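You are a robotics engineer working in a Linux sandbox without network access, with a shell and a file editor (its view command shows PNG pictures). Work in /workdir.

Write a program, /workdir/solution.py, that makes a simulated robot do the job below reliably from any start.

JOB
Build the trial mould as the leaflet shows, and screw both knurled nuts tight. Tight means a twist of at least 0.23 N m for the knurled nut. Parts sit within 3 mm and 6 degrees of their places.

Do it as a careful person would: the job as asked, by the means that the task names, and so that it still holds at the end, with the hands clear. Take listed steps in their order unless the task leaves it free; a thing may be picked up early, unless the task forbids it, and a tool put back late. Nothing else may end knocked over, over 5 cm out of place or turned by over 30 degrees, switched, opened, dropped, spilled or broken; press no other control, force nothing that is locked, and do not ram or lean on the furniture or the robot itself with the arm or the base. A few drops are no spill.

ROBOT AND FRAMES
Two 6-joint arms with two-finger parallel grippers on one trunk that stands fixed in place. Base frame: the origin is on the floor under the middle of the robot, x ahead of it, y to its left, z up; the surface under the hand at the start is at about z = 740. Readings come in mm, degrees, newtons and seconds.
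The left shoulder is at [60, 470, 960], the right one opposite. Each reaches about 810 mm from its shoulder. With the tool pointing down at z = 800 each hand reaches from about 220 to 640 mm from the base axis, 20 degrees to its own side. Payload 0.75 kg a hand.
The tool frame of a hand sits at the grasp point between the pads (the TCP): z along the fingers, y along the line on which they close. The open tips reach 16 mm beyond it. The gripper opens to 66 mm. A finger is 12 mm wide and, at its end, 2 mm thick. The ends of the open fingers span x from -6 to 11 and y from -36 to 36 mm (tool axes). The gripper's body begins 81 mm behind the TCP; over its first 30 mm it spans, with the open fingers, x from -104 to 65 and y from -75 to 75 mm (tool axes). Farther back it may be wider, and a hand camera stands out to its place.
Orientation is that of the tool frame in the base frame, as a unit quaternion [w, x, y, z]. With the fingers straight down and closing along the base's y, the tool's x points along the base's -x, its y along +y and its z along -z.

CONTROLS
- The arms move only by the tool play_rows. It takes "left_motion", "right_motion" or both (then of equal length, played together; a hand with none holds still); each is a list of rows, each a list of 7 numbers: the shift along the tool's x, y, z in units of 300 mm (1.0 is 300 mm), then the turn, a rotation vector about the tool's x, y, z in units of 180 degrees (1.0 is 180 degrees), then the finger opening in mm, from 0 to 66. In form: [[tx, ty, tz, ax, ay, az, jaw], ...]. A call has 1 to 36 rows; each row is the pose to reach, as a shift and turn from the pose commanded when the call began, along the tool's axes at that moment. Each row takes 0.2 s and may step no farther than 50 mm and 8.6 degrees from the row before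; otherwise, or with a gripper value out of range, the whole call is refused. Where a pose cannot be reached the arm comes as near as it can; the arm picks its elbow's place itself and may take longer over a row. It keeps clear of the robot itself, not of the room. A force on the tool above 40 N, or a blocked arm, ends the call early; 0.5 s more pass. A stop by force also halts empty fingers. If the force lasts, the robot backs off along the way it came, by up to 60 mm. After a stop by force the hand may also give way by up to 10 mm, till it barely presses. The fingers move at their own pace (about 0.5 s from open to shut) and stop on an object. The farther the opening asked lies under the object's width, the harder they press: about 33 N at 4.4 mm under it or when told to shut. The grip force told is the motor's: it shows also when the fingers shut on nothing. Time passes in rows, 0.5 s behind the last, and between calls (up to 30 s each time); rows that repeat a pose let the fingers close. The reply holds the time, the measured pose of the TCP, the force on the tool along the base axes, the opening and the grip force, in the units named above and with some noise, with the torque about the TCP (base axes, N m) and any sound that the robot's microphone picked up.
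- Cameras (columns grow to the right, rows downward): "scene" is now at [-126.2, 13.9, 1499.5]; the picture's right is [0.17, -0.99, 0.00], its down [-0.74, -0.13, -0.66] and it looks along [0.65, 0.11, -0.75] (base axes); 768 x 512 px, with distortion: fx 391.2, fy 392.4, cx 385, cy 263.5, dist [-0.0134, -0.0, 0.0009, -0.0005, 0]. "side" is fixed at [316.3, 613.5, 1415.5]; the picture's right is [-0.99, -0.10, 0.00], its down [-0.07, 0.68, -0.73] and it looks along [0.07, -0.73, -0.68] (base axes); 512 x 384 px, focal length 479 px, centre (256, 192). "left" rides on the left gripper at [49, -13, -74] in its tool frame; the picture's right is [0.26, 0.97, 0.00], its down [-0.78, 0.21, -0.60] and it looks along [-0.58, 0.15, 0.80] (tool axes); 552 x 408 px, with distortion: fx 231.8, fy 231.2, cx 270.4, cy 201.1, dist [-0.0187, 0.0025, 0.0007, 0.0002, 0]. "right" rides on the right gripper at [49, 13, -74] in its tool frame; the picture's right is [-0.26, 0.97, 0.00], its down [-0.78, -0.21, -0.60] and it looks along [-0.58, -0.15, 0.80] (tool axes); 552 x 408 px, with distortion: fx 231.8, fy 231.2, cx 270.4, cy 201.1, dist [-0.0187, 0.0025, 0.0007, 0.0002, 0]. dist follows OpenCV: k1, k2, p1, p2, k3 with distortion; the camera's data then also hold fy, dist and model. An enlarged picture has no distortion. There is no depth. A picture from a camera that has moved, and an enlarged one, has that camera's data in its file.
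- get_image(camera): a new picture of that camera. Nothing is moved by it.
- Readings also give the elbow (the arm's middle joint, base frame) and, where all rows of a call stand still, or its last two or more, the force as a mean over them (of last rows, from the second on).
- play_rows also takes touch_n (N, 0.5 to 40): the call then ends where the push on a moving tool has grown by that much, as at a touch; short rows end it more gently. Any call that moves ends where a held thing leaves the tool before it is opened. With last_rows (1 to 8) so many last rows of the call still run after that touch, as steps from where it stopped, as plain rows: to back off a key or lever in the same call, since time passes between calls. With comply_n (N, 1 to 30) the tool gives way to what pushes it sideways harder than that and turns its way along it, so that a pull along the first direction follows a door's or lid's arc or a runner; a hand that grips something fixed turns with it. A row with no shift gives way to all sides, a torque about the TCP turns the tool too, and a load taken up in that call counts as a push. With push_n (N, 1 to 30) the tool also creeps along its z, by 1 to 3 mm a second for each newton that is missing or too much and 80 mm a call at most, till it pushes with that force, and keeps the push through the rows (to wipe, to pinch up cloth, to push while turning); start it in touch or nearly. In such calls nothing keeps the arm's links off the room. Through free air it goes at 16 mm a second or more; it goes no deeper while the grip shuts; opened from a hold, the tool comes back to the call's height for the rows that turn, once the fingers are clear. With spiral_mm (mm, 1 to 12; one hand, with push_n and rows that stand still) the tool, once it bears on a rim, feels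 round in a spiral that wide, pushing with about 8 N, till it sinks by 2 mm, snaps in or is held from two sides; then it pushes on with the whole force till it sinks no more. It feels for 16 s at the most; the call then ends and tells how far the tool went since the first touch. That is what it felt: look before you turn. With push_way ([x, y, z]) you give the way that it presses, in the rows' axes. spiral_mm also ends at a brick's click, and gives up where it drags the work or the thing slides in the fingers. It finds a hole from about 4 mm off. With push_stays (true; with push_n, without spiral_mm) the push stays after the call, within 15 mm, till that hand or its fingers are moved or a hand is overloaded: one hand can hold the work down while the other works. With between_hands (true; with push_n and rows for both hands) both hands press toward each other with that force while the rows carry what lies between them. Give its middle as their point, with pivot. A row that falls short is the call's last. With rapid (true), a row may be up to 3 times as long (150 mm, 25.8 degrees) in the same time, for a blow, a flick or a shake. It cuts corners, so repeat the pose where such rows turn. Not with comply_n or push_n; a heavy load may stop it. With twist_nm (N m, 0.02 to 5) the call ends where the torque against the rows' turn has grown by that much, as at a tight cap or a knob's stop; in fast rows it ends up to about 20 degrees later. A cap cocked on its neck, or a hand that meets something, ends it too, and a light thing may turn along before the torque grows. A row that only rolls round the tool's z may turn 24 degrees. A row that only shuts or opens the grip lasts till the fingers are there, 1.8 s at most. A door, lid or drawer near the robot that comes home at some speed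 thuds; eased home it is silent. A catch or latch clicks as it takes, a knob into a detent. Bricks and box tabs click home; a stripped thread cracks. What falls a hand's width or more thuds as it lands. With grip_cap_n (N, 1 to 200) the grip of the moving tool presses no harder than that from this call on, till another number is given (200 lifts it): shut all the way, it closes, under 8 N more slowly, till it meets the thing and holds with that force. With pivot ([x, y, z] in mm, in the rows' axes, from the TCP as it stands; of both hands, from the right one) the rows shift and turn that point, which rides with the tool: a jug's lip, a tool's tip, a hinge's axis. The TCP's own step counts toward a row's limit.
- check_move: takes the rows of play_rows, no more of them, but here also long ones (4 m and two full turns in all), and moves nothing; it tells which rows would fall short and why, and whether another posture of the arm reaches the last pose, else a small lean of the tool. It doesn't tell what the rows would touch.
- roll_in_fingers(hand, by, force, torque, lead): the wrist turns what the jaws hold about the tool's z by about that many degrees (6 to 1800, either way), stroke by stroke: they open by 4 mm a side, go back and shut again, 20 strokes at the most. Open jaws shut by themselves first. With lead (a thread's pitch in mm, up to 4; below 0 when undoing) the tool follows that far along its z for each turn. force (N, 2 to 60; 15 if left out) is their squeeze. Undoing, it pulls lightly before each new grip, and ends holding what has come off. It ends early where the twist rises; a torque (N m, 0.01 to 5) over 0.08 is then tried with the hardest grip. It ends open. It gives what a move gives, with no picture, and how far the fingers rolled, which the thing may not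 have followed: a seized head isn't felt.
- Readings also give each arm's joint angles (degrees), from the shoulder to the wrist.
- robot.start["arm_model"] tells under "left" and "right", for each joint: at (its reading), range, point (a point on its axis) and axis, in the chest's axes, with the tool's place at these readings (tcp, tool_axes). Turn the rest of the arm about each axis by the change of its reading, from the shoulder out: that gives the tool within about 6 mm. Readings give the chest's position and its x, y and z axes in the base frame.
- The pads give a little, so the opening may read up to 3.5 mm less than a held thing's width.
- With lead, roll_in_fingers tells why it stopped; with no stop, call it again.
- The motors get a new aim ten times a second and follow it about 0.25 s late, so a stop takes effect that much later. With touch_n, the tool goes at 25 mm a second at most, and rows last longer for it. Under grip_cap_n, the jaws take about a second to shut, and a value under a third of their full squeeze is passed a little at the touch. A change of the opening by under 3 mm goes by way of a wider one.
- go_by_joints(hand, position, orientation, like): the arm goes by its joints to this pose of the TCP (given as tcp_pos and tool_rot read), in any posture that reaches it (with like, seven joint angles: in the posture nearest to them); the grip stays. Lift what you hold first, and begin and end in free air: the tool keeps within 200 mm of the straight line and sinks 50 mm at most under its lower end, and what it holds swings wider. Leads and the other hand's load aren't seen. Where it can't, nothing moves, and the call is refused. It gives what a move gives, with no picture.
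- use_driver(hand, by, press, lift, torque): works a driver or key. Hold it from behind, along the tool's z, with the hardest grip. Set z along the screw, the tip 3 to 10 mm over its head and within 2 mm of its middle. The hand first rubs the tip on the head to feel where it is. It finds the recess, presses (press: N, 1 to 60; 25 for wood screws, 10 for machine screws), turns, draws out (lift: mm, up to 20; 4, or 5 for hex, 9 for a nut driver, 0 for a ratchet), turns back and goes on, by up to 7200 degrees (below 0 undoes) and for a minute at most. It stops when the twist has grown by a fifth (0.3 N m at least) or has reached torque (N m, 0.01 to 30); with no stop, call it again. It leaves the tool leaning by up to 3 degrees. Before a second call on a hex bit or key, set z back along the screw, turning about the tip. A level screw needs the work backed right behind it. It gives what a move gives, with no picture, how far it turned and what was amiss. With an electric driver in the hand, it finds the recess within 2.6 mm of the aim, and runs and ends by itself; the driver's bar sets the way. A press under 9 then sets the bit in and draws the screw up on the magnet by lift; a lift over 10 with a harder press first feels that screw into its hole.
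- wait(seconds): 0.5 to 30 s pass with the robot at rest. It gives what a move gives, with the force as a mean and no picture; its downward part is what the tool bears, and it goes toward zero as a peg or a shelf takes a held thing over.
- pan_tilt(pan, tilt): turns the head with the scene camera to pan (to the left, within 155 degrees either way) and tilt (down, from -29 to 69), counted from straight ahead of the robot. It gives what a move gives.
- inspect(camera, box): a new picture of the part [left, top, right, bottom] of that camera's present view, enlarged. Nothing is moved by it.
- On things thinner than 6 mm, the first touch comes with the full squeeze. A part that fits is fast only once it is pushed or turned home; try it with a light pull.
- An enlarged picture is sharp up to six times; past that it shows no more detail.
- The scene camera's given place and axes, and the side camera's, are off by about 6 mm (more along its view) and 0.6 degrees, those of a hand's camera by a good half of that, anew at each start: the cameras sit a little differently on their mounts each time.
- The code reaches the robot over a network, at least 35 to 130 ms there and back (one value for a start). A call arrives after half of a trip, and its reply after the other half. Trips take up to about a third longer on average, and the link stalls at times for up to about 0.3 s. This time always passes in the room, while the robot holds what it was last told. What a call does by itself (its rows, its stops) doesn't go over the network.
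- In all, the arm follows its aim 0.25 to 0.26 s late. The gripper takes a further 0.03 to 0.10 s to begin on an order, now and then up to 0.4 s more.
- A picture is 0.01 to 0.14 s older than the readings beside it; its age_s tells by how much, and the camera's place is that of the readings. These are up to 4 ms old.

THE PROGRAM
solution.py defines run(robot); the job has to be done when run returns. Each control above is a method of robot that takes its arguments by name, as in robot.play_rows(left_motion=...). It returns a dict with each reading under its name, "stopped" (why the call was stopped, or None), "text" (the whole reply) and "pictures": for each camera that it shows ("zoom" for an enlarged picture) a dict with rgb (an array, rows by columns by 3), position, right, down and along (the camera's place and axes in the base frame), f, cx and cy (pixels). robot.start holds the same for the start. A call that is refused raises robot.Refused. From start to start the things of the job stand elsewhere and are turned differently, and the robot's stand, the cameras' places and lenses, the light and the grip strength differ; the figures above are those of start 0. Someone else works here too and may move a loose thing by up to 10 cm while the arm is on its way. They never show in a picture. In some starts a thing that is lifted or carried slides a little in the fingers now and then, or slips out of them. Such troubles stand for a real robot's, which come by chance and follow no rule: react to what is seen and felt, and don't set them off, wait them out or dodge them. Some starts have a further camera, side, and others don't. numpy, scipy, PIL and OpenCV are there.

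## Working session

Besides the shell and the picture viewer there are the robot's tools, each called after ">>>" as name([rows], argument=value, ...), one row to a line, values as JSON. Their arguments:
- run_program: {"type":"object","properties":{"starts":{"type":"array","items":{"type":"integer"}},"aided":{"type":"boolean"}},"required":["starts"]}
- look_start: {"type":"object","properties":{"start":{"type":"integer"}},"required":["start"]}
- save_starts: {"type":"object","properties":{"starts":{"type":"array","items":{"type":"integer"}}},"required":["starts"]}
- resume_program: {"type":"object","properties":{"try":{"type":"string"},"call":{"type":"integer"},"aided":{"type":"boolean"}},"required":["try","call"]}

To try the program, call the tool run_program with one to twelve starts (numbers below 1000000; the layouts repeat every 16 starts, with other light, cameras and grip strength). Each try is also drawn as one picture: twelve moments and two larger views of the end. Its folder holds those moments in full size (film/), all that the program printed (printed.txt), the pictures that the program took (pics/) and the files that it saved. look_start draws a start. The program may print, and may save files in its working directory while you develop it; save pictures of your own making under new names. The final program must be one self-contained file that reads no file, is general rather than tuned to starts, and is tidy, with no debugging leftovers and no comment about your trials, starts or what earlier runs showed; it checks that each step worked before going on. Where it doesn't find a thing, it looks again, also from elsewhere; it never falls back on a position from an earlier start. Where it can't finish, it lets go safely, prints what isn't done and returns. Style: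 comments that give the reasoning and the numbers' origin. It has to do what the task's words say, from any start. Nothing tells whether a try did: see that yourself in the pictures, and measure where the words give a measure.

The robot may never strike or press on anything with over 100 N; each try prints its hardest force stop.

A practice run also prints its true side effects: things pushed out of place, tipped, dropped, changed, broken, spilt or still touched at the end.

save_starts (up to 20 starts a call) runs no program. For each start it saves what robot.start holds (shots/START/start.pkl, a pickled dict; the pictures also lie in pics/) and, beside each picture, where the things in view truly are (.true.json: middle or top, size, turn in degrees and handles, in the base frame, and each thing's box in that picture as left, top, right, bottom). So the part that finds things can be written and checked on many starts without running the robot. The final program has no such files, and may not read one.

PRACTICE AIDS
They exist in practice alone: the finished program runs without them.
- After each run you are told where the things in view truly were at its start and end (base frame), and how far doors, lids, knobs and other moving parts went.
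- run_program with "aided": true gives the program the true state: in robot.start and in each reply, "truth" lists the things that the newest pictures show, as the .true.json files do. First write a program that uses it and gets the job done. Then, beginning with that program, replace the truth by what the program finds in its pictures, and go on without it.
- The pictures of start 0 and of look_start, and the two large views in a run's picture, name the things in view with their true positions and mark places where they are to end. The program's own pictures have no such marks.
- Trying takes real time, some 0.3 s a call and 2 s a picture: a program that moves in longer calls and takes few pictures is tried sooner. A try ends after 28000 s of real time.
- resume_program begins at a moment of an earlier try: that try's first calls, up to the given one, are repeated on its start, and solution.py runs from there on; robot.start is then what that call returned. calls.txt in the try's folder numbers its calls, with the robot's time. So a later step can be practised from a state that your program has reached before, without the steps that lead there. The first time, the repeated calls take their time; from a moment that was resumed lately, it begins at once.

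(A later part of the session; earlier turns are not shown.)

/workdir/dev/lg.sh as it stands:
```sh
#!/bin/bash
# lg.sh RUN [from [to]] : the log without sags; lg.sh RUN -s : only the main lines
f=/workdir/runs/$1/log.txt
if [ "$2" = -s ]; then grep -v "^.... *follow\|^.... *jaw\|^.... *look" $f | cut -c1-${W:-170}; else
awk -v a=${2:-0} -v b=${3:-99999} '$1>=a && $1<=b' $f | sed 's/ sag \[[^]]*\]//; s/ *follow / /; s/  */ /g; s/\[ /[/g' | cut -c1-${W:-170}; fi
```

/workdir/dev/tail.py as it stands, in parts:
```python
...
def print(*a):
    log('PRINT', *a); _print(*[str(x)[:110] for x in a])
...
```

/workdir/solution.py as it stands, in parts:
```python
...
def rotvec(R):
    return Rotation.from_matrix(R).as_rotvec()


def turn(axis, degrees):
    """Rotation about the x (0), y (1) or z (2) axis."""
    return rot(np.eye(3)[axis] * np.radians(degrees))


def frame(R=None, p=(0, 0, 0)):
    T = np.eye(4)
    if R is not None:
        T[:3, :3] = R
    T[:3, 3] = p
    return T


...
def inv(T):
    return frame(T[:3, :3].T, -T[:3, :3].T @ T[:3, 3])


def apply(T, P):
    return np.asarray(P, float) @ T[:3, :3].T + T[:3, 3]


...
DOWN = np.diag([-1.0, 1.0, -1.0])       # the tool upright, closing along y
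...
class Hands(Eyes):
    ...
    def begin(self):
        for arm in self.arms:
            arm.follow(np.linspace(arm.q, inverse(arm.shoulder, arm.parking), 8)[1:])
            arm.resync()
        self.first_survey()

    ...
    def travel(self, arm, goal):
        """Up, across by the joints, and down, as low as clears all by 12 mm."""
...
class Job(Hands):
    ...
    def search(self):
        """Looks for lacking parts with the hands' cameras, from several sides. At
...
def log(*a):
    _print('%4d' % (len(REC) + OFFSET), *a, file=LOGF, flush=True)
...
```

```bash
cd /workdir; cat src/70_hands.py src/80_job.py
```

```text
# --------------------------------------------------------------------------
# Handling the parts
# --------------------------------------------------------------------------

class Hands(Eyes):
    """Picks parts up, sets them down, pulls plates and fits parts."""

    def __init__(self, robot):
        super().__init__(robot)
        self.tight = []     # the steps whose nuts have been felt to be tight

    def begin(self):
        for arm in self.arms:
            arm.follow(np.linspace(arm.q, inverse(arm.shoulder, arm.parking), 8)[1:])
            arm.resync()
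        self.first_survey()

    def park(self, arm):
        if norm(arm.read[:3, 3] - arm.parking[:3, 3]) > 60:
            self.travel(arm, arm.parking)

    def travel(self, arm, goal):
        """Up, across by the joints, and down, as low as clears all by 12 mm."""
        if goal is not arm.parking:
            self.park(next(other for other in self.arms if other is not arm))
        relief, points, start = self.bench.relief([arm.held]), arm.skin()[::2], arm.tool
        # An empty hand goes over all loose parts, as they may have been moved.
        for level in range(int(TABLE + (30 if arm.held else TALLEST + TIP + 12)), 1100, 15):
            a, b = (raised(T, max(0, level - T[2, 3])) for T in (start, goal))
            ends = [inverse(arm.shoulder, T) for T in (a, b)]
            n = int(max(norm(gap(a, b)[:3]) / 12, np.abs(ends[1] - ends[0]).max() / 6)) + 2
            if all(relief.depth(apply(forward(arm.shoulder, q), points), 12) <= -8
                   for q in np.linspace(*ends, n)):
                break
        path = arm.line(start, a, 25)
        if not arm.in_step:
            arm.follow(path)
            arm.resync()
            path = []
        across = np.linspace(arm.joints(a), arm.joints(b), n // 3 + 2)[1:]
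        arm.follow(path + list(across) + arm.line(b, goal, 20))

    def inspect_from(self, arm, T):
        """Goes to a pose and looks. Parts that should show and don't are forgotten."""
        if not arm.calibration.samples:
            # Before its first look a hand may be 15 mm and 6 degrees off.
            first = tool_at(np.array([400, 130 * arm.side, TABLE + 160]), -45 * arm.side, 0)
            self.travel(arm, first)
            self.look(arm)
        self.travel(arm, T)
        shown = self.look(arm)
        for part, (share, count) in shown.items():
            if share < self.GONE and count >= 40 and part in self.bench.loose:
                self.forget(part)
        return shown

    def hover_over(self, arm, part, T):
        """Goes to where the camera sees a part well, over the pose T, and looks."""
        rise = max(25, self.bench.relief().depth(apply(T, arm.skin()), 8) + 5,
                   part.top + 12 + TIP - T[2, 3])
        known = len(self.bench.parts)
        share, _ = self.inspect_from(arm, raised(T, rise)).get(part, (0, 0))
        if part.strayed and self.lies_otherwise(part, arm.view, arm.in_view):
            if part not in self.bench.parts:
                self.bench.parts.append(part)
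            raise Trouble(f"the {part.name} lies another way than it seemed to")
        if share < self.SEEN and part in self.bench.loose:
            self.forget(part)
        if share < self.SEEN or len(self.bench.parts) < known:
            raise Trouble(f"not where it was: {', '.join(self.bench.lacking) or part.name}")

    def grip(self, arm, part, T, width):
        """Looks at a part, comes down on it at the pose T and shuts the fingers."""
        in_part = inv(part.pose) @ T
        arm.jaw = min(66.0, width + PLAY)
        self.hover_over(arm, part, T)
        T = part.pose @ in_part
        above = raised(T, np.clip(part.top + TIP + 4 - T[2, 3], 8, 25))
        arm.settle(above, 1.5)
        arm.descend(T, 4)
        if abs(arm.tool[2, 3] - T[2, 3]) > 1.2:
            arm.descend(T, 4)
        if arm.tool[2, 3] - T[2, 3] > 3:
            raise Trouble(f"the fingers didn't get down beside the {part.name}")
        tool = arm.tool
        arm.shut_on(part.name, width)
        return tool

    def pick(self, arm, part, hold):
        planned = inv(hold.tool) @ part.pose
        tool = self.grip(arm, part, hold.tool, hold.grip.width)
        arm.held, arm.grip = part, planned
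        if part.on_table:
            arm.taken_from = part.pose
        arm.grip[[0, 2], 3] = (inv(tool) @ part.pose)[[0, 2], 3]
        arm.take_load(WEIGHTS[part.kind])
        arm.move(raised(arm.tool, 25), 6, learn=0.8)

    def let_go(self, arm):
        arm.set_jaw(arm.width + PLAY)
        arm.held = None

    def set_down(self, arm, pose):
        """Puts the held part on the table."""
        part = arm.held
        self.travel(arm, raised(pose, 20) @ inv(arm.grip))
        # It may have slid in the fingers on the way.
        self.look(arm)
        arm.move(raised(pose, 12) @ inv(arm.grip), 4)
        arm.descend(raised(pose, 4) @ inv(arm.grip), 4)
        arm.take_load(0)
        arm.descend(raised(pose, -1.5) @ inv(arm.grip), 2.5, learn=0)
        miss = gap(pose, arm.tool @ arm.grip)
        self.let_go(arm)
        part.pose, part.doubt = nudged(pose, miss * (1, 1, 0, 0, 0, 1), pose[:3, 3]), 2.0
        arm.move(raised(arm.tool, 30), 8, learn=0)

    def carry(self, part, shift):
        self.pick(shift.arm, part, shift.hold)
        self.set_down(shift.arm, shift.pose)

    def towing_hold(self, part, tow):
        """The tool's pose, in a plate's frame, for pulling it."""
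        arm, relief, base = tow.arm, self.bench.relief([part]), part.kind == "base"
        own, points = Relief(self.bench.foreign * 0, [part]), gripper_skin(30 if base else 1)
        hitch, best = apply(part.pose, (tow.hitch, 0, 0)), (np.inf, None)
        way = unit(apply(tow.poses[-1], (tow.hitch, 0, 0)) - hitch)
        # The shut fingers go 7 mm into a hole before they wedge.
        heights = (26, 40, 55) if base else (part.shape.high[2] - 7,)
        for height, tilt, yaw in itertools.product(heights, TILTS, range(0, 360, 10)):
            # A pillar creeps along the pads, so it is best pulled square to them,
            # and held 8 mm farther from the tips than other things.
            T = tool_at(hitch + (0, 0, height), yaw, tilt) @ upright(0, 0, 8 * base)
            poses = [pose @ inv(part.pose) @ T for pose in [part.pose] + tow.poses[::-3]]
            cost = strain(arm, T) + base * (height / 25 + 2 * (1 - abs(way @ T[:3, 1])))
            if (cost < best[0] and all(map(arm.reaches, poses + [raised(T, 90)]))
                    and not (base and own.depth(apply(T, points), 3) > 0)
                    and all(relief.depth(apply(P, points), 8) <= 0 for P in poses)):
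                best = cost, inv(part.pose) @ T
        if best[1] is None:
            raise Trouble(f"there is no way to take hold of the {part.name}")
        return best[1]

    def tow(self, part, tow):
        """Pulls a plate along, with a look and a fresh hold every 80 mm."""
        arm, in_part = tow.arm, self.towing_hold(part, tow)
        pull = self.pull_by_pillar if part.kind == "base" else self.pull_by_hole
        arm.jaw = 30.0
        self.hover_over(arm, part, part.pose @ in_part)
        arm.settle(raised(part.pose @ in_part, 20), 2)
        for poses in np.array_split(tow.poses, (len(tow.poses) + 9) // 10):
            pull(arm, part, in_part, list(poses[1::2]) + [poses[-1]] * 2)
            self.look(arm)
        arm.move(raised(arm.tool, 100 if part.kind == "base" else 30), 12, learn=0)
        part.doubt = max(part.doubt, 2)
        self.look(arm)

    def drag(self, arm, part, in_part, T, learn):
        """Moves the tool, and notes where the plate has followed it to."""
        arm.move(T, 5, learn)
        end = arm.tool @ inv(in_part)
        self.bench.move(part, upright(end[0, 3], end[1, 3], TABLE, yaw_of(end)), 10)

    def pull_by_pillar(self, arm, part, in_part, poses):
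        arm.move(part.pose @ in_part, 6)
        arm.shut_on("pillar", 9.8)
        # The drag of some 13 N holds the soft arm back, and is learnt as sag.
        arm.take_load(1)
        for pose in poses:
            self.drag(arm, part, in_part, pose @ in_part, 0.8)
        arm.take_load(0)
        arm.relax()
        arm.set_jaw(30)

    def pull_by_hole(self, arm, part, in_part, poses):
        """With the shut fingers in the hole, aimed 5 mm too low to keep them there."""
        arm.jaw = 1.0
        arm.settle(raised(part.pose @ in_part, 12), 1.5)
        arm.descend(raised(part.pose @ in_part, -3), 3, learn=0)
        if arm.tool[2, 3] - (part.pose @ in_part)[2, 3] > 4.5:
            raise Trouble(f"the fingers didn't get into the {part.name}'s hole")
        for pose in poses[:-1]:
            self.drag(arm, part, in_part, raised(pose @ in_part, -5), 0)
        arm.relax()
        arm.move(raised(arm.tool, 30), 5, learn=0)

    def sink(self, arm, seat, short):
        """Lowers the held part onto its pins, till it is so many mm short of its
        seat; with none, till it is felt to rest there.

        The arm yields about 0.7 N a millimetre, so steps of 9 mm press no harder
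        than 7 N. A part that stalls on a chamfer is stirred in. One on a flat rim
        doesn't slide, so it is set down anew, ever farther from the middle.
        """
        def left():
            return (arm.tool @ arm.grip)[2, 3] - seat[2, 3] - short

        misses, rim = 0, np.inf
        while True:
            before = left()
            step = min(9, before + (4 if short == 0 else 0))
            arm.descend(raised(arm.tool, -step), 2.5, learn=0)
            if before - left() < 0.5 * step and left() > 1.8:
                misses, rim = (misses + 1, rim) if left() > rim - 2.5 else (0, left())
                if misses > 24:
                    raise Trouble(f"the {arm.held.name} stuck {left():.1f} mm short")
                if misses % 6 == 1:
                    # Perhaps it has only slid in the fingers, and is home.
                    self.look(arm)
                    rim = left()
                if misses and left() > 1.8:
                    # A sunflower's pattern covers a disc evenly at any count.
                    x, y, _ = turn(2, 137.5 * misses) @ (0.45 * np.sqrt(misses - 1), 0, 0)
                    spot = seat @ upright(x, y, rim + short, 0.4 * np.sin(misses))
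                    arm.peck(spot @ inv(arm.grip), 4, 5)
                if left() > max(rim - 2.5, 1.8):
                    arm.stir(5, 4)
            elif left() <= 1.8:
                return

    def screw(self, arm, step):
        """Turns the nut that rests on its thread down and tight, stroke by stroke.

        It has 7.6 mm to go at 1.25 mm a turn, which makes eight strokes. A light
        grip walks off the knurl, so each stroke has the full squeeze.
        """
        width, idle, twists = GRIPS["nut"][0].width, [], []
        for stroke in range(14):
            # The tips keep 4 mm over the ring; the nut draws them down bit by bit.
            T = frame(turn(2, yaw_of(arm.tool) + 180) @ DOWN,
                      self.bench.seat(step)[:3, 3] + (0, 0, TIP + 4))
            if stroke == 0 or norm(gap(arm.tool, T)[:3]) > 2:
                arm.settle(T, 1.0)
            arm.roll(-150 - arm.q[5])
            arm.shut_on("knurled nut", width)
            if arm.roll(290, twist_nm=0.15):
                idle.append(arm.twist)
                arm.relax()
            else:
                twists.append(self.tighten(arm, np.median(idle or [0.15])))
            # Opened under load, as easing the wrist first might turn the nut back.
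            arm.set_jaw(width + PLAY)
            # A weak grip slips on the knurl at 0.28 N m; three grips get the most out of it.
            if max(twists, default=0) > (TIGHT if len(twists) < 3 else JUST_TIGHT):
                self.tight.append(step)
                return
        raise Trouble("a knurled nut turns without getting tight")

    def tighten(self, arm, idle):
        """Turns on in small steps till the nut is TIGHT, and returns the highest
        twist, less the idle one that is the joint's friction. It rises by only
        0.008 N m a degree and a reading scatters by 0.04, so four are averaged."""
        twists, most = [0, 0, 0], 0
        while arm.q[5] < 165 and len(twists) < 50 and most <= TIGHT:
            arm.roll(1.5)
            twists.append(arm.twist - idle)
            most = max(most, np.mean(twists[-4:]))
        return most

    def fit(self, arm, step):
        """Brings the held part over its seat, threads it on and lets it go there."""
        part, bench = arm.held, self.bench

        def tool_for(height, flip):
            return bench.seat(step) @ upright(0, 0, height, flip) @ inv(arm.grip)

        # A round part is held with the fingers across the mould, like the others.
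        if not KINDS[part.kind].period:
            arm.grip = arm.grip @ upright(0, 0, 0, yaw_of(inv(arm.grip) @ frame(DOWN)))
        flip = min((0, 180), key=lambda flip: abs(inverse(arm.shoulder, tool_for(0, flip))[5]))
        top = TABLE + PILLAR_TOP - bench.seat(step)[2, 3]
        over = tool_for(top + 14, flip)
        if part.shape.radius > 60:
            # A plate hides the mould from the camera, so that is looked at from the side.
            self.inspect_from(arm, min((over @ upright(0, s * 62, 0) for s in BOTH),
                                       key=lambda T: stretch(arm.shoulder, T)))
            arm.move(over)
            self.look(arm)
        else:
            self.inspect_from(arm, over)
        if top > step.entry + 10:
            arm.settle(tool_for(max(step.entry, top - 30) + 6, flip), 1.5)
            self.look(arm)
        for _ in range(3):
            arm.settle(tool_for(step.entry + 4, flip), 0.7)
            self.look(arm)
            if norm(gap(arm.tool, tool_for(0, flip))[:2]) < 0.9:
                break
        home = tool_for(0, flip)
        # Where the hand can't follow it all the way, the part is let go at least
        # 8 mm down its pins, and slides home by itself.
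        short = bench.relief([part]).depth(apply(home, gripper_skin(arm.width + PLAY)), 1.5)
        short = min(short + 1.5, step.entry - 8) if short > 2 else 0
        self.sink(arm, home @ arm.grip, 8 if part.kind == "nut" else short)
        arm.take_load(0)
        arm.relax()
        self.let_go(arm)
        if part.kind == "nut":
            self.screw(arm, step)
        self.withdraw(arm, part)

    def withdraw(self, arm, part):
        """Lifts the open hand off a fitted part, and sees that it is home."""
        self.bench.parts.remove(part)
        self.bench.stuck.clear()
        self.bench.mould[0].doubt = 1.0
        arm.move(raised(arm.tool, 35), 8, learn=0)
        if not self.check_seat(arm, self.SEEN):
            raise Trouble(f"the {part.name} isn't seen on its seat")

    def check_seat(self, arm, least):
        """Looks whether the leaflet's next part is home, and notes it if it is
        there or on its way there."""
        bench = self.bench
        self.look(arm)
        share, part = self.height_on_pins(arm.view, arm.in_view)
        if share < least:
            return False
        bench.parts.append(part)
        seat = bench.seat(bench.step)
        # A round part's height shows less well, but it can only stall 14 mm short or more.
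        if (part.place[2] - seat[2, 3] > (3 if KINDS[part.kind].period else 7)
                or part.kind == "nut" and bench.step not in self.tight):
            return False
        part.pose, part.doubt = seat, 0.7
        bench.mould.append(part)
        return True


# --------------------------------------------------------------------------
# The job
# --------------------------------------------------------------------------

class Job(Hands):
    """Decides what goes where, and in which order.

    The base stands where neither arm can hold its tool upright, which fitting
    and screwing need. So one arm, the builder, first pulls the base towards
    itself, and parts beyond its reach are brought to it as they are needed.
    """

    builder = reach = None      # the arm, and how near to it the far pillar is to come
    fitting = False             # whether a part is on its way to the mould

    def set_aside(self, part, keep_out, far_cost=1.5, pinned=()):
        """Sets a part down outside keep_out, or else moves one thing that
        hinders that. far_cost is for a place beyond the builder's reach."""
        keep_out = keep_out | footprint(self.bench.mould, 10)
        planner = Planner(self.bench, part, pinned)
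        arms = sorted(self.arms, key=lambda arm: arm is not self.builder)
        shift = (planner.shift(arms, keep_out, far_cost)
                 or Planner(self.bench, part, pinned, cramped=True).shift(arms, keep_out, far_cost))
        if shift is None and part.kind in ("core", "cavity"):
            # Too far to be gripped: pulled till a tilt of 24 degrees will do.
            arm = min(self.arms, key=lambda arm: arm.distance(part.place))
            tow = planner.tow(arm, [(0, 0)], min(UPRIGHT_REACH + 35, arm.distance(part.place) - 20))
            if tow:
                return self.tow_or_make_way(part, tow, pinned)
        if shift is None or shift.in_way and len(pinned) > 3:
            if part in self.bench.stuck:
                raise Trouble(f"there is no way to move the {part.name}")
            return self.bench.stuck.append(part)
        if shift.in_way:
            keep_out = keep_out | footprint([part, Body(part.shape, shift.pose)], 16)
            return self.set_aside(shift.in_way[0], keep_out, pinned=(*pinned, part))
        return self.carry(part, shift)

    def tow_or_make_way(self, part, tow, pinned=()):
        if not tow.in_way:
            return self.tow(part, tow)
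        way = footprint([Body(part.shape, pose) for pose in [part.pose] + tow.poses], 12)
        return self.set_aside(max(tow.in_way, key=lambda p: p.shape.radius), way,
                              pinned=(*pinned, part))

    def can_grip(self, part, mould):
        planner = Planner(self.bench, part, mould=mould)
        holds = (planner.hold(arm, GRIPS[part.kind], tilt) for tilt in TILTS for arm in self.arms)
        return any(hold and hold.cost < 4 + bother(hold.in_way) for hold in holds)

    def base_tow(self, arm, reach):
        """A way to pull the base, with the parts that the mould would then shut
        in counted as in the way. Those that can't be had at all cost much."""
        tow = Planner(self.bench, self.bench.mould[0]).tow(arm, PILLARS, reach)
        if tow is None:
            return None
        finished = Body(FINISHED, tow.poses[-1])
        shut_in = [p for p in self.bench.loose
                   if norm(p.place - finished.place) < 220 and p not in tow.in_way
                   and not self.can_grip(p, [finished]) and self.can_grip(p, [])]
        early = [p for p in shut_in if self.can_grip(p, self.bench.mould)]
        beyond = sum(arm.distance(p.place) > UPRIGHT_REACH for p in self.bench.loose)
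        return tow._replace(in_way=tow.in_way + early, cost=tow.cost + beyond + bother(early)
                            + 30 * (len(shut_in) - len(early)))

    def base_in_reach(self):
        """Whether the builder reaches both pillars; if not, takes a step to that end."""
        base = self.bench.mould[0]
        if self.builder and self.builder.distance(apply(base.pose, PILLARS)).max() < self.reach + 14:
            self.bench.finished = Body(FINISHED, base.pose)
            return True
        ways = [(self.builder, self.reach)] if self.builder else itertools.product(
            self.arms, UPRIGHT_REACH - np.array([6, 30, 55]))
        tows = [(tow, reach) for arm, reach in ways for tow in [self.base_tow(arm, reach)] if tow]
        if not tows:
            raise Trouble("there is no way to pull the base within reach")
        tow, self.reach = min(tows, key=lambda pair: pair[0].cost)
        self.builder, self.bench.finished = tow.arm, Body(FINISHED, tow.poses[-1])
        self.tow_or_make_way(base, tow)
        return False

    def fitting_hold(self, part):
        """The builder's hold for fitting a part; if it has none, takes a step to that end."""
        hold = Planner(self.bench, part).hold(self.builder, GRIPS[part.kind][:1])
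        if part.fallen or hold is None or hold.cost - bother(hold.in_way) > 2.9:
            self.set_aside(part, footprint([]), far_cost=12)
        elif hold.in_way:
            self.set_aside(hold.in_way[0], footprint([part], 20), pinned=(part,))
        else:
            return hold
        return None

    def advance(self):
        """Makes one move towards the leaflet's next step."""
        if self.bench.step_lacks:
            raise Trouble(f"not to be found: {', '.join(self.bench.lacking)}")
        if not self.base_in_reach():
            return
        arm, step = self.builder, self.bench.step
        part = min((p for p in self.bench.loose if p.kind == step.kind),
                   key=lambda p: (p.on_table, arm.distance(p.place)))
        if part.kind == "nut" and norm(part.place - self.bench.seat(step)[:3, 3]) < 10:
            # It may have taken its thread, so it mustn't be lifted.
            self.fitting = True
            self.look_at_seat()
            self.screw(arm, step)
            self.withdraw(arm, part)
        elif hold := self.fitting_hold(part):
            self.pick(arm, part, hold)
            self.fitting = True
            self.fit(arm, step)
        self.fitting = False

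    def look_at_seat(self, yaw=0):
        seat = self.bench.seat(self.bench.step)
        self.builder.jaw = 38.0
        self.inspect_from(self.builder, tool_at(np.r_[seat[:2, 3], TABLE + PILLAR_TOP + 18],
                                                wrap(yaw_of(seat), 180) + yaw, 0))

    def clear_hands(self):
        """Puts back what a hand still holds, lets go, and parks both arms."""
        for arm in self.arms:
            if arm.held and arm.squeezes and arm.width > arm.jaw + 4:
                self.set_down(arm, arm.taken_from)
            elif arm.held:
                self.bench.parts.remove(arm.held)
            arm.take_load(0)
            if arm.held or arm.squeezes:
                self.let_go(arm)
        for arm in sorted(self.arms, key=lambda arm: -arm.read[0, 3]):
            self.park(arm)

    def search(self):
        """Looks for lacking parts with the hands' cameras, from several sides. At
        this height they show a pixel to the millimetre, like the head's overview."""
        for yaw, arm in itertools.product((0, -60, 60), self.arms):
            if self.bench.step_lacks:
                arm.jaw = 66.0
                self.inspect_from(arm, tool_at(np.array([400, arm.side * (170 + yaw), TABLE + 150]),
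                                               yaw * arm.side, 0))
                self.find_lacking(Overview(arm.picture, arm.view.pose), self.FOUND,
                                  gripper(arm.tool, 66))
        if self.bench.step_lacks:
            self.mirages.clear()

    def survey(self):
        """Finds out anew where everything is, with the head and then from above."""
        bench = self.bench
        self.clear_hands()
        view = self.overview()
        self.check_parts(view)
        self.find_lacking(view, self.SURE)
        for yaw in (0, 40, -40):
            if self.fitting and bench.step and bench.step.kind in bench.lacking:
                self.look_at_seat(yaw)
                self.fitting = not self.check_seat(self.builder, self.SEATED)
        self.find_lacking(view, self.FOUND)
        self.search()

    def build(self):
        """Goes on till the leaflet is through, or one of its steps has failed five
        times. A build takes some 35 moves; three times as many mean going round."""
        self.begin()
        troubles, surveyed = collections.Counter(), []
        for _ in range(100):
            try:
                if surveyed != self.bench.lacking or self.bench.step_lacks:
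                    self.survey()
                    surveyed = self.bench.lacking
                if self.bench.step is None:
                    return
                self.advance()
            except Trouble as trouble:
                print(f"Looking again: {trouble}.")
                troubles[self.bench.step] += 1
                surveyed = None
                if troubles[self.bench.step] == 5:
                    return

    def finish(self):
        for _ in range(3):
            try:
                self.clear_hands()
                break
            except Trouble as trouble:
                print(f"While clearing the hands: {trouble}.")
        left = [KINDS[step.kind].name for step in STEPS[max(0, len(self.bench.mould) - 1):]]
        print(f"Not fitted: {', '.join(left)}." if left else "The mould is built, its nuts tight.")


def run(robot):
    job = Job(robot)
    try:
        job.build()
    finally:
        job.finish()
```

```bash
cd /workdir; W=260 dev/lg.sh 027_start4 270 295; cat dev/mk.py; cat dev/replay.py; ls dev
```

```text
 270 r 6 to [358. -120. 774.] miss [0.1 -0.1 -0.3 0. -0. -0.1] F [0.8 1.6 1.9] w 24.6
 271 r 4 to [357. -121. 756.] miss [-1.2 -1.5 -2.5 -0.5 0.3 0. ] F [-2.3 -3.7 1.9] w 24.6
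 272 r 1 to [356. -122. 756.] miss [-1.2 -1.3 -2.3 -0.5 0.3 -0.4] F [-0.4 -1.4 -3.1] w 24.6
 273 jaw 2.1999999999999993 -> 13.9 24.2 moved [2.5 2.2 3. 0.6 -0.5 -0. ]
 274 r 5 to [359. -118. 786.] miss [1. 1.8 2.2 0.1 -0.1 0.1] F [0.8 -0.2 -3.3] w 13.9
 275 r 10 to [328. -104. 778.] miss [0.6 0.2 1.7 0.4 -0.3 -0.1] F [4.5 3.1 -1. ] w 13.9
 276 look r innov [-0.4 0.4 1. 0.1 -0. -0. ] grip [-1.6 0.1 -3. 0. -12. -0.1] held 0.68/39 BA90/49 ri80/146 ri89/276 in83/61 nu60/139 EJ82/22
 277 r 4 to [326. -103. 768.] miss [-0.9 -0.1 -0.7 0.2 -0.1 -0. ] F [-5.5 -5.5 2.3] w 13.9
 278 r 2 to [324. -99. 761.] miss [-1.5 3.8 1.1 0.3 -0.2 0.3] F [-3.2 -0.9 5.8] w 13.9
 279 r 3 to [324. -98. 758.] miss [-0.7 1.8 3.1 0.2 -0. 0.1] F [-4.9 -3.5 6.7] w 13.6
 280 jaw 23.6 -> 23.3 0.1 moved [0. -0.1 -0.4 -0.1 0. 0.1]
 281 r 4 to [324. -98. 789.] miss [0.3 -0.2 1.8 0. -0.2 -0.1] F [0.4 -0.3 -3.3] w 23.3
 281 CARRY spring to [320. -90.] lean 89>0
 281 PICK right spring tilt 44 at [305.8 -84.5 760.3]
 282 r 10 to [322. -95. 788.] miss [-2.4 4.4 -0.1 0.7 0.4 0. ] F [-1.5 -5.2 2.3] w 23.3
 283 look r innov [-0.6 -0.2 -0.3 -0. 0.1 0. ] grip ca70/105 co75/18 BA77/148 ri80/139 ri88/264 bl55/30 in73/134 nu58/157 nu67/33 bu73/54 bu74/70 sp71/85
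 283 attitude spring False 89>89
 284 r 6 to [326. -97. 779.] miss [0.2 0.6 1.6 0.3 -0.1 -0.4] F [-1.7 -3.3 3.1] w 23.3
 285 r 4 to [326. -96. 763.] miss [-0.4 0.2 -0.7 0.2 0.2 -0.1] F [-1.1 -4.8 3.1] w 23.3
 286 jaw 2.1999999999999993 -> 13.9 24.3 moved [0.1 0.2 -0.3 0. 0. 0. ]
 287 r 5 to [327. -96. 789.] miss [0.6 0.9 1.5 0.3 -0.2 0.4] F [1.5 5.3 -3.7] w 13.9
 288 r 13 to [330. -107. 783.] miss [4.4 -3.2 -0.2 35.2 -2.6 -34.1] F [3.4 -0.2 1.3] w 13.9
 288 PRINT Looking again: the right arm fell short.
 288 SURVEY []
 289 r 1 to [330. -113. 796.] miss [1. -5. -6.9 -1.8 0.3 0.5] F [5.1 5.4 -6.9] w 13.9
 291 r 10 to [325. -97. 782.] miss [-0.8 0.5 -0.5 -0.3 0.1 -0.3] F [-1.5 -4.9 3.5] w 13.9
 292 look r innov [-0.1 0.1 -0. 0. -0.1 0. ] grip [-1.4 -0.1 0.6 0. -1.4 0. ] held 0.59/51 ca70/95 BA79/87 ri82/132 ri87/287 bl43/42 in78/137 nu56/164 bu70/37 bu81/63 sp86/12
 293 r 2 to [325. -98. 772.] miss [0.1 -0.7 -2.3 -0.4 0.1 0. ] F [0.2 0. 1.6] w 13.9
 294 r 2 to [325. -98. 767.] miss [-0.3 0.7 0.2 0.2 0.1 0.1] F [-1.3 -5. 1.6] w 13.9
 295 r 3 to [326. -96. 763.] miss [0.7 1.4 1.5 0.1 -0.1 -0.2] F [-2. -4.9 4.9] w 13.9
# mk.py [run state]  -> builds solution.py with instrumentation, optionally resuming from a saved state
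import sys,glob,base64,ast
s=''.join(open(f).read() for f in sorted(glob.glob('/workdir/src/*.py')))+'\n\n'+open('/workdir/dev/tail.py').read()
if len(sys.argv)>2:
    n=int(sys.argv[2]); s+='\nSTATE=%r; OFFSET=%d\n'%(base64.b64encode(open('/workdir/runs/%s/s%04d.z'%(sys.argv[1],n),'rb').read()),n)
ast.parse(s); open('/workdir/solution.py','w').write(s)
# replay.py run [state]: runs the present sources on a run's recorded replies, in /tmp/rp
import sys,os,pickle,glob,base64
def setup(run,state=None,out='/tmp/rp'):
    os.makedirs(out,exist_ok=True); os.chdir(out)
    for f in glob.glob('v*.jpg'): os.remove(f)
    g={'__name__':'sol'}
    for f in sorted(glob.glob('/workdir/src/*.py'))+['/workdir/dev/tail.py']: exec(compile(open(f).read(),f,'exec'),g)
    start,rec,*more=pickle.load(open('/workdir/runs/%s/rec.pkl'%run,'rb')); st,off=more or (None,0)
    if state is not None: rec=rec[state-off:]; off=state; st=base64.b64encode(open('/workdir/runs/%s/s%04d.z'%(run,state),'rb').read())
    g['STATE'],g['OFFSET']=st,off
    class R:
        class Refused(Exception): pass
        def __getattr__(s,name):
            def call(**k):
                if not rec or rec[0][0]!=name: raise RuntimeError('replay ends: wanted %s, have %s'%(name,rec[0][0] if rec else None))
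                r=rec.pop(0)[2]
                if isinstance(r,str): raise s.Refused(r)
                return r
            return call
    r=R(); r.start=start; return g,r
def job(run,state):
    g,r=setup(run,state); g['SPY'][0]=g['Spy'](r); return g,g['_load'](base64.b64decode(g['STATE']))
if __name__=='__main__':
    g,r=setup(sys.argv[1],int(sys.argv[2]) if len(sys.argv)>2 else None); g['run'](r)
build.py
common.py
dims.py
draw.py
ed.py
exp_base.py
exp_drop.py
fingers.py
jb.py
layouts.py
lg.sh
mk.py
mont.py
nuts.py
old_joints.py
plot.py
replay.py
rp_exp.py
stats.py
t1.py
t_cal.py
t_find.py
t_gp.py
t_map.py
t_plan.py
t_shape.py
tail.py
tr.py
truth.py
```

```bash
cd /workdir; W=200 dev/lg.sh 027_start4 -s; cat dev/lg.sh; cat dev/ed.py; nproc
```

```text
 122 SURVEY ['riser', 'riser', 'insert', 'insert', 'nut', 'nut', 'bush', 'bush', 'spring', 'spring']
 124   find riser 0.82 [347.  -77.8 740. ] 0
 124   find riser 0.46 [300.5 199.1 753. ] 90
 124   find block 0.87 [411.3   5.1 740. ] 0
 124   find insert 0.67 [288.9  55.1 753. ] 90
 124   find insert 0.77 [383.2  42.2 740. ] 0
 124   find nut 0.69 [ 417.5 -182.4  753.9] 90
 124   find nut 0.69 [557.3 -92.6 753.9] 90
 124   find bush 0.70 [374.7  70.2 747.7] 76
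 124   find bush 0.74 [ 390.6 -186.6  765.7] 180
 124   find spring 0.65 [ 354.4 -111.7  747.1] 90
 124   find spring 0.77 [377.6 -52.3 740. ] 0
 124   find riser 0.46 [300.5 199.1 753. ] 90
 124   surveyed [] ['riser lean 0/0 off 10', 'block lean 0/None off -1', 'insert lean 90/90 off 12', 'insert lean 0/0 off 12', 'nut lean 90/90 off 9', 'nut lean 90/90 off 14', 'bush lean 76/75 off 13'
 124 CARRY ring to [ 330. -220.] lean 0>0
 124 PICK right ring tilt 0 at [ 474.2 -218.6  758.5]
 139 CARRY nut to [ 294.1 -147.2] lean 90>89
 139 PICK right nut tilt 0 at [ 422.9 -168.9  764.4]
 141   attitude nut False 90>90
 153 CARRY bush to [ 373.  -162.3] lean 180>89
 153 PICK right bush tilt 44 at [ 400.1 -190.3  756.8]
 155   attitude bush False 180>180
 168 TOW base 25 steps to [ 456.2 -161.1] 79
 208 CARRY ejector to [310. -10.] lean 0>0
 208 PICK left ejector tilt 0 at [273.6 226.5 801.5]
 222 PICK right ejector tilt 0 at [312.3  -5.7 759.5]
 232 FIT right ejector
 242   sunk ejector from [ 0.1  0.4 32.9] short 10.0 [-0.6 -0.2 10.1  0.4 -0.2  0.3]
 246   on pins 0.75 [-0.3 -0.3  0.2 -0.2  0.1  0.2]
 246 CARRY riser to [310. -30.] lean 0>0
 246 PICK right riser tilt 0 at [346.7 -75.1 775.5]
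 248   attitude riser False 0>0
 261 CARRY spring to [329.6 -90. ] lean 90>89
 261 PICK right spring tilt 0 at [346.  -98.7 759. ]
 263   attitude spring True 90>90
 263 PRINT Looking again: the return spring lies another way than it seemed to.
 263 SURVEY []
 266   surveyed [] []
 266 CARRY spring to [329.6 -90. ] lean 90>89
 266 PICK right spring tilt 0 at [ 349.9 -105.6  759. ]
 268   attitude spring False 90>90
 281 CARRY spring to [320. -90.] lean 89>0
 281 PICK right spring tilt 44 at [305.8 -84.5 760.3]
 283   attitude spring False 89>89
 288 PRINT Looking again: the right arm fell short.
 288 SURVEY []
 300   surveyed [] []
 300 CARRY spring to [320. -90.] lean 89>0
 300 PICK right spring tilt 44 at [307.1 -80.5 760.3]
 302   attitude spring False 89>89
 308 PRINT Looking again: the right arm fell short.
 308 SURVEY []
 320   surveyed [] []
 320 CARRY spring to [320. -90.] lean 89>0
 320 PICK right spring tilt 44 at [307.6 -79.  760.3]
 322   attitude spring False 89>89
 329 PRINT Looking again: the right arm fell short.
 329 SURVEY []
 341   surveyed [] []
 341 CARRY spring to [320. -90.] lean 89>0
 341 PICK right spring tilt 44 at [306.4 -79.2 760.3]
 343   attitude spring False 89>89
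 350 PRINT Looking again: the right arm fell short.
 360 PRINT Not fitted: return spring, return spring, riser block, riser block, core plate, copper insert, copper insert, cavity plate, guide bush, guide bush, sprue bush, locating ring, knurled nut, k
 360 PRINT 238 calls 41 pics cpu 389
#!/bin/bash
# lg.sh RUN [from [to]] : the log without sags; lg.sh RUN -s : only the main lines
f=/workdir/runs/$1/log.txt
if [ "$2" = -s ]; then grep -v "^.... *follow\|^.... *jaw\|^.... *look" $f | cut -c1-${W:-170}; else
awk -v a=${2:-0} -v b=${3:-99999} '$1>=a && $1<=b' $f | sed 's/ sag \[[^]]*\]//; s/ *follow / /; s/  */ /g; s/\[ /[/g' | cut -c1-${W:-170}; fi
def sub(f,a,b):
    s=open(f).read(); assert s.count(a)==1,(f,a,s.count(a)); open(f,'w').write(s.replace(a,b))
def between(f,a,b,new):
    s=open(f).read(); i=s.index(a); j=s.index(b,i) if b else len(s); open(f,'w').write(s[:i]+new+s[j:])
PA,F,G,A,B,P,Y,H,J,T=['/workdir/'+x for x in 'src/25_parts.py src/35_find.py src/42_hand.py src/50_arm.py src/55_bench.py src/60_plan.py src/65_eyes.py src/70_hands.py src/80_job.py dev/tail.py'.split()]
2
```

```bash
cd /workdir; cat dev/tail.py | cut -c1-220; python - <<'E'
import pickle
start,rec,*more=pickle.load(open('/workdir/runs/027_start4/rec.pkl','rb')); off=more[1]
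for n in (287,288):
    for k in (n-off-1,):
        name,kw,r=rec[k]; print(n,name, r['text'][:900] if not isinstance(r,str) else r)
E
```

```text
# ---- development instrumentation (not part of the final program)
import pickle, time, traceback, sys
np.set_printoptions(precision=1, suppress=True, linewidth=220)
D6 = np.array([1, 1, 1, 57.3, 57.3, 57.3])
LOGF = open('log.txt', 'w'); REC = []; COUNT = collections.Counter()
def log(*a):
    _print('%4d' % (len(REC) + OFFSET), *a, file=LOGF, flush=True)
def _draw(view, bodies, others, k=2):
    im = (255 * (view.rgb[:, :, ::-1] / 255.) ** 0.8).astype(np.uint8)
    im = cv2.resize(im, None, fx=k, fy=k, interpolation=cv2.INTER_CUBIC)
    for b in bodies:
        t = Trace(view, b, others)
        if len(t):
            for (u, v), s in zip((t.pixels()[1] + 0.5) * k - 0.5, t.agreement()):
                cv2.circle(im, (int(round(u)), int(round(v))), 1 if k > 1 else 0, (0, 255, 0) if s > 0.5 else (255, 0, 255), -1)
    return im
class Spy:
    def __init__(self, robot):
        self.robot, self.start, self.Refused = robot, robot.start, robot.Refused
    def __getattr__(self, name):
        def call(**k):
            try:
                r = getattr(self.robot, name)(**k)
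            except self.Refused as e:
                log('REFUSED', name, e); REC.append((name, k, str(e))); raise
            REC.append((name, k, r)); COUNT[name] += 1
            if name == 'roll_in_fingers' or r.get('stopped') or 'sound' in r['text'].lower():
                log(name, {a: b for a, b in k.items() if 'motion' not in a}, 'STOP', r.get('stopped'), '|', ' / '.join(l for l in r['text'].split('\n') if not l.startswith(('left_', 'right_', 'chest', 'head', 'time')))[:
            return r
        return call
def wrapm(cls, name):
    def deco(f):
        old = getattr(cls, name)
        setattr(cls, name, lambda self, *a, **k: f(old, self, *a, **k))
    return deco
@wrapm(Eyes, 'look')
def _(old, self, arm, *a, **k):
    before = arm.tool; grip = arm.grip if arm.held else None; t0 = time.process_time()
    shown = old(self, arm, *a, **k)
    log('  look', arm.hand[0], 'innov', gap(before, arm.tool) * D6, 'grip', gap(grip, arm.grip) * D6 if arm.held else '',
        'held %.2f/%d' % agreement([arm.view], [arm.held], arm.in_view) if arm.held else '', ' '.join('%s%d/%d' % (p.kind[:2].upper() if p in self.bench.mould else p.kind[:2], 100 * s[0], s[1]) for p, s in shown.items())
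    cv2.imwrite('v%04d.jpg' % (len(REC) + OFFSET), _draw(arm.view, [b for b in arm.in_view if isinstance(b, Part)], arm.in_view))
    return shown
@wrapm(Arm, 'follow')
def _(old, self, path, *a, **k):
    sag = self.sag.copy()
    try:
        return old(self, path, *a, **k)
    finally:
        with np.printoptions(precision=2):
            log('    follow', self.hand[0], len(path), 'to', self.read[:3, 3].round(), 'miss', (gap(forward(self.shoulder, path[-1]), self.read) * D6).round(1), 'sag', sag, 'F', np.array(self.reply[self.hand + '_ft_force
@wrapm(Arm, 'stir')
def _(old, self, r, d):
    b = self.read; old(self, r, d); log('  STIR', r, 'at %.1f' % ((self.calibration.true(b) @ self.grip)[2, 3] - TABLE), 'moved', gap(b, self.read) * D6)
@wrapm(Arm, 'peck')
def _(old, self, T, *a):
    old(self, T, *a); log('  PECK off', (gap(T, self.tool) * D6))
@wrapm(Hands, 'sink')
def _(old, self, arm, home, short):
    a = (gap(home, arm.tool @ arm.grip) * D6)[:3]
    old(self, arm, home, short); log('  sunk', arm.held.kind, 'from', a, 'short %.1f' % short, (gap(home, arm.tool @ arm.grip) * D6))
@wrapm(Eyes, 'height_on_pins')
def _(old, self, *a):
    share, part = old(self, *a); log('  on pins %.2f' % share, part and gap(self.bench.seat(self.bench.step), part.pose) * D6); return share, part
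@wrapm(Overview, 'find')
def _(old, self, kind, *a, **k):
    m, p = old(self, kind, *a, **k)
    if len(REC) + OFFSET > 8 or m < 0.45: log('  find', kind, '%.2f' % m, p and p.place, p and round(lean_of(p.pose)))
    return m, p
@wrapm(Job, 'survey')
def _(old, self):
    _save(self, 's%04d.z' % (len(REC) + OFFSET)); log('SURVEY', self.bench.lacking); before = list(self.bench.parts); old(self)
    truth = [t for n, k, r in REC[-8:] if isinstance(r, dict) for t in r.get('truth', [])]
    def near(p):
        t = min((t for t in truth[::-1] if t['name'] == p.name), key=lambda t: norm(p.middle - t['centre']), default=None)
        return '%s lean %d/%s off %.0f' % (p.kind, lean_of(p.pose), t and t.get('tilt'), norm(p.middle - t['centre']) if t else -1)
    log('  surveyed', self.bench.lacking, [near(p) for p in self.bench.parts if p not in before])
_print = print
def print(*a):
    log('PRINT', *a); _print(*[str(x)[:110] for x in a])
@wrapm(Arm, 'set_jaw')
def _(old, self, w, **k):
    b = self.read; old(self, w, **k); log('    jaw', w, '->', self.width, self.reply[self.hand + '_gripper_force'], 'moved', gap(b, self.read) * D6)
for _n in ('pick', 'carry', 'tow', 'fit'):
    @wrapm(Hands, _n)
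    def _(old, self, *a, _n=_n, **k):
        log(_n.upper(), *[x.kind if isinstance(x, (Part, Step)) else x.hand if isinstance(x, Arm) else
                          'tilt %d at %s' % (round(180 - lean_of(x.tool)), x.tool[:3, 3]) if isinstance(x, Hold) else
                          'to %s lean %d>%d' % (x.pose[:2, 3], lean_of(a[0].pose), lean_of(x.pose)) if isinstance(x, Shift) else '%d steps to %s %d' % (len(x.poses), x.poses[-1][:2, 3], yaw_of(x.poses[-1])) if isinstance
        return old(self, *a, **k)
@wrapm(Hands, 'tighten')
def _(old, self, arm, idle):
    n = len(REC); r = old(self, arm, idle)
    log('  TIGHTEN', '%.2f' % r, 'idle %.2f' % idle, 'roll %.0f' % arm.q[5], ' '.join('%d' % (-100 * arm.read[:3, 2] @ x[2][arm.hand + '_wrist_torque']) for x in REC[n:])); return r
@wrapm(Eyes, 'lies_otherwise')
def _(old, self, part, *a):
    b = lean_of(part.pose); r = old(self, part, *a); log('  attitude', part.kind, r, '%d>%d' % (b, lean_of(part.pose))); return r
import io, base64, zlib
def _save(job, f):
    names = {id(v): k for k, v in globals().items() if isinstance(v, (type, Shape)) and getattr(v, '__module__', '') == Job.__module__}
    names.update({id(v): 'SHAPES["%s"]' % k for k, v in SHAPES.items()})
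    class P(pickle.Pickler):
        def persistent_id(self, o):
            return 'SPY[0]' if isinstance(o, Spy) else 'None' if isinstance(o, (View, Trace)) or isinstance(o, dict) and 'rgb' in o else names.get(id(o))
    b = io.BytesIO(); P(b).dump(job); open(f, 'wb').write(zlib.compress(b.getvalue(), 1))
def _load(data):
    class U(pickle.Unpickler):
        def persistent_load(self, k): return eval(k)
    return U(io.BytesIO(zlib.decompress(data))).load()
SPY = [None]; STATE = None; OFFSET = 0
@wrapm(Job, 'advance')
def _(old, self):
    _save(self, 's%04d.z' % (len(REC) + OFFSET)); return old(self)
EXP = None
_run = run
def run(robot):
    SPY[0] = Spy(robot)
    try:
        if STATE:
            job = _load(base64.b64decode(STATE)); job.bench.__dict__.setdefault('stuck', []); [p.__dict__.setdefault('strayed', False) for p in job.bench.parts]; [a.take(a.reply) for a in job.arms]; job.begin = lambda: j
        elif EXP:
            EXP(Job(SPY[0]))
        else:
            _run(SPY[0])
    except Exception:
        log('CRASH', ' < '.join('%s:%d' % (f.name, f.lineno) for f in traceback.extract_tb(sys.exc_info()[2])[::-1] if f.name not in ('_', '<lambda>')), repr(sys.exc_info()[1])); print(repr(sys.exc_info()[1])[:200])
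    print(sum(COUNT.values()), 'calls', COUNT['get_image'] + COUNT['inspect'], 'pics cpu %.0f' % time.process_time())
    pickle.dump((robot.start, REC, STATE, OFFSET), open('rec.pkl', 'wb'))
287 play_rows time: 586.1
left_tcp_pos: [269.5, 514.9, 1065.5]
left_tool_rot: [0.007, -0.015, 1.0, 0.025]
left_ft_force: [-0.6, -0.9, -0.1]
left_wrist_torque: [-0.04, 0.0, -0.04]
left_gripper_width: 56.0
left_gripper_force: 0.1
left_joint angles: [-9.5, -28.3, 0.0, 115.9, -2.8, 91.3, -8.0]
left_elbow: [-29.7, 456.0, 1250.1]
right_tcp_pos: [326.6, -95.7, 788.7]
right_tool_rot: [0.386, 0.033, 0.922, -0.017]
right_ft_force: [1.5, 5.3, -3.7]
right_wrist_torque: [0.09, 0.04, 0.03]
right_gripper_width: 13.9
right_gripper_force: 24.1
right_joint angles: [72.1, 36.0, 0.0, 106.9, -67.0, 48.9, 128.1]
right_elbow: [127.9, -258.9, 1170.2]
right joints allow a turn about the tool's z of: [40.0, -140.0]
chest position: [0.1, 0.1, 960.2]
chest axes: [[1.0, 0.0, 0.0], [0.0, 1.0, 0.0], [0.0, 0.0, 1.0]]
head pan, tilt: [-0.1, 50.0]
288 play_rows time: 590.7
left_tcp_pos: [269.5, 514.9, 1065.5]
left_tool_rot: [0.007, -0.015, 1.0, 0.025]
left_ft_force: [-0.3, 0.0, -0.3]
left_wrist_torque: [-0.02, -0.02, 0.0]
left_gripper_width: 56.0
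left_gripper_force: 0.0
left_joint angles: [-9.5, -28.3, 0.0, 115.9, -2.8, 91.3, -8.0]
left_elbow: [-29.7, 456.0, 1250.1]
right_tcp_pos: [329.7, -107.4, 783.1]
right_tool_rot: [-0.142, 0.823, -0.402, 0.375]
right_ft_force: [3.4, -0.2, 1.3]
right_wrist_torque: [0.17, 0.36, -0.68]
right_gripper_width: 13.9
right_gripper_force: 24.0
right_joint angles: [71.8, 36.4, 0.0, 109.0, -70.6, 49.3, -0.1]
right_elbow: [130.1, -255.6, 1167.6]
right hand out of reach, approached as far as the arm can: row 20 (row 20: the arm would meet the robot's body; short by 0.0 mm and 7.0 degrees)
right joints allow a turn about the tool's z of: [170.0, 0.0]
chest position: [0.1, 0.1, 960.2]
chest axes: [[1.0, 0.0, 0.0], [0.0, 1
```

```bash
cd /workdir; python - <<'E'
import pickle,glob,numpy as np
from scipy.spatial.transform import Rotation as R
for f in sorted(glob.glob('runs/02[367]*/rec.pkl')):
    start,rec,*more=pickle.load(open(f,'rb')); best=[]
    for name,kw,r in rec:
        if isinstance(r,dict) and 'left_tcp_pos' in r:
            for h in ('left','right'):
                w,x,y,z=r[h+'_tool_rot']; M=R.from_quat([x,y,z,w]).as_matrix(); p=np.array(r[h+'_tcp_pos'])
                wr=p-200*M[:,2]; hs=p+M@(-104,0,-120)
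                best.append((round(np.hypot(*wr[:2])),round(np.hypot(*hs[:2])),wr.round(),hs.round()))
    print(f,min(best,key=lambda b:b[0]),min(best,key=lambda b:b[1]))
E
```

```text
runs/023_start0/rec.pkl (270, 325, array([268., -37., 987.]), array([321.,  53., 908.])) (315, 243, array([ 293.,  116., 1002.]), array([242.,  27., 921.]))
runs/023_start2/rec.pkl (324, 434, array([ 288., -148., 1003.]), array([ 408., -149.,  950.])) (345, 335, array([330., 100., 966.]), array([334., -30., 948.]))
runs/023_start3/rec.pkl (289, 388, array([288.,  26., 948.]), array([368., 123., 911.])) (310, 301, array([309., -30., 899.]), array([301.,  -5., 771.]))
runs/023_start4/rec.pkl (240, 344, array([239.,  25., 951.]), array([338., -61., 948.])) (305, 227, array([ 252.,  171., 1027.]), array([200., 107., 926.]))
runs/023_start6/rec.pkl (281, 386, array([279.,  32., 976.]), array([370., 109., 922.])) (356, 311, array([ 333., -126.,  965.]), array([311., -11., 907.]))
runs/023_start7/rec.pkl (182, 306, array([178.,  39., 931.]), array([305.,  16., 952.])) (338, 290, array([338.,  17., 989.]), array([282., -67., 905.]))
runs/026_start10/rec.pkl (288, 322, array([ 269., -102., 1001.]), array([322., -10., 924.])) (302, 273, array([302.,  21., 999.]), array([249., 111., 920.]))
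runs/026_start11/rec.pkl (356, 466, array([356., -11., 991.]), array([462., -61., 932.])) (400, 309, array([ 361., -172.,  994.]), array([295., -92., 913.]))
runs/026_start12/rec.pkl (289, 242, array([288., -20., 984.]), array([232.,  67., 903.])) (289, 242, array([288., -20., 984.]), array([232.,  67., 903.]))
runs/026_start5/rec.pkl (362, 470, array([ 361.,  -18., 1000.]), array([469., -18., 926.])) (385, 368, array([ 385.,   -8., 1023.]), array([357.,  88., 939.]))
runs/026_start8/rec.pkl (276, 291, array([274.,  24., 981.]), array([278., -85., 907.])) (343, 251, array([297., 171., 984.]), array([236.,  87., 904.]))
runs/026_start9/rec.pkl (289, 386, array([ 264., -119., 1282.]), array([ 367., -121., 1201.])) (379, 330, array([379., -16., 988.]), array([322.,  73., 910.]))
runs/027_start4/rec.pkl (198, 325, array([183., -77., 926.]), array([312., -89., 944.])) (206, 201, array([185., -90., 925.]), array([200., -16., 818.]))
```

```bash
cd /workdir; python dev/mk.py; cat >> solution.py <<'E'
def EXP(job):
    job.begin(); arm = job.arms[1]
    job.travel(arm, frame(DOWN, (420, -100, 960)))
    for y in (20, -100, -200):
        for tilt in (0, -24, -44):
            for z in (780, 880):
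                out = []
                for roll in (0, 90, 180, -90):
                    R = turn(1, tilt) @ DOWN @ turn(2, roll)
                    Ts = [frame(R, (x, y, z)) for x in range(420, 150, -10)]
                    rows = [np.r_[T[:3, 3] / 300, rotvec(T[:3, :3]) / np.pi, 30].tolist() for T in (inv(arm.command) @ T for T in Ts)]
                    try: t = job.robot.check_move(right_motion=rows)['text']
                    except Exception as e: t = 'ERR ' + str(e)
                    import re
                    m = re.search(r'row[s]? (\d+)', t)
                    k = int(m.group(1)) - 1 if m else len(Ts) - 1
                    T = Ts[min(k, len(Ts) - 1)]
                    log(y, tilt, z, roll, 'x', T[0, 3], 'wrist', apply(T, (0, 0, -200)), 'housing', apply(T, (-104, 0, -120)), 'cam', apply(T, (66, 0, -85)), t[:200].replace('\n', ' / '))
E
```

```text
(no output)
```

>>> run_program(starts=[2], aided=true)

```text
start 2: the program ran to its end; ended at 24 s after 81 calls; force stops 0; side effects: none; picture: runs/028_start2/film.png
truly, at the start (base frame, mm): mould base plate middle [540.0, -25.0, 796.0], turned -90.0 degrees; ejector plate middle [332.0, 214.0, 770.0], turned 178.0 degrees; core plate middle [487.0, 160.0, 749.0], turned -97.0 degrees; cavity plate middle [592.0, 153.0, 750.0], turned -82.0 degrees; riser block middle [571.0, -184.0, 756.0], turned -122.0 degrees; return spring middle [332.0, 79.0, 750.0], turned 50.0 degrees; copper insert middle [358.0, -287.0, 750.0], turned 72.0 degrees; guide bush middle [617.0, -97.0, 753.0], turned -94.0 degrees; riser block middle [401.0, 46.0, 756.0], turned 154.0 degrees; return spring middle [429.0, -230.0, 750.0], turned -132.0 degrees; copper insert middle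 [622.0, -281.0, 750.0], turned 40.0 degrees; guide bush middle [375.0, -73.0, 753.0], turned 26.0 degrees; sprue bush middle [459.0, 64.0, 755.0], turned -3.0 degrees; locating ring middle [400.0, -136.0, 745.0], turned 17.0 degrees; knurled nut middle [562.0, -265.0, 748.0], turned -149.0 degrees; knurled nut middle [339.0, -228.0, 748.0], turned -51.0 degrees
truly, at the end (base frame, mm): mould base plate middle [540.0, -25.0, 796.0], turned -90.0 degrees; ejector plate middle [332.0, 214.0, 770.0], turned 178.0 degrees; core plate middle [487.0, 160.0, 749.0], turned -97.0 degrees; cavity plate middle [592.0, 153.0, 750.0], turned -82.0 degrees; riser block middle [571.0, -184.0, 756.0], turned -122.0 degrees; return spring middle [332.0, 79.0, 750.0], turned 50.0 degrees; copper insert middle [358.0, -287.0, 750.0], turned 72.0 degrees; guide bush middle [617.0, -97.0, 753.0], turned -94.0 degrees; riser block middle [401.0, 46.0, 756.0], turned 154.0 degrees; return spring middle [429.0, -230.0, 750.0], turned -132.0 degrees; copper insert middle [622.0, -281.0, 750.0], turned 40.0 degrees; guide bush middle [375.0, -73.0, 753.0], turned 26.0 degrees; sprue bush middle [459.0, 64.0, 755.0], turned -3.0 degrees; locating ring middle [400.0, -136.0, 745.0], turned 17.0 degrees; knurled nut middle [562.0, -265.0, 748.0], turned -149.0 degrees; knurled nut middle [339.0, -228.0, 748.0], turned -51.0 degrees
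81 calls 3 pics cpu 7
```

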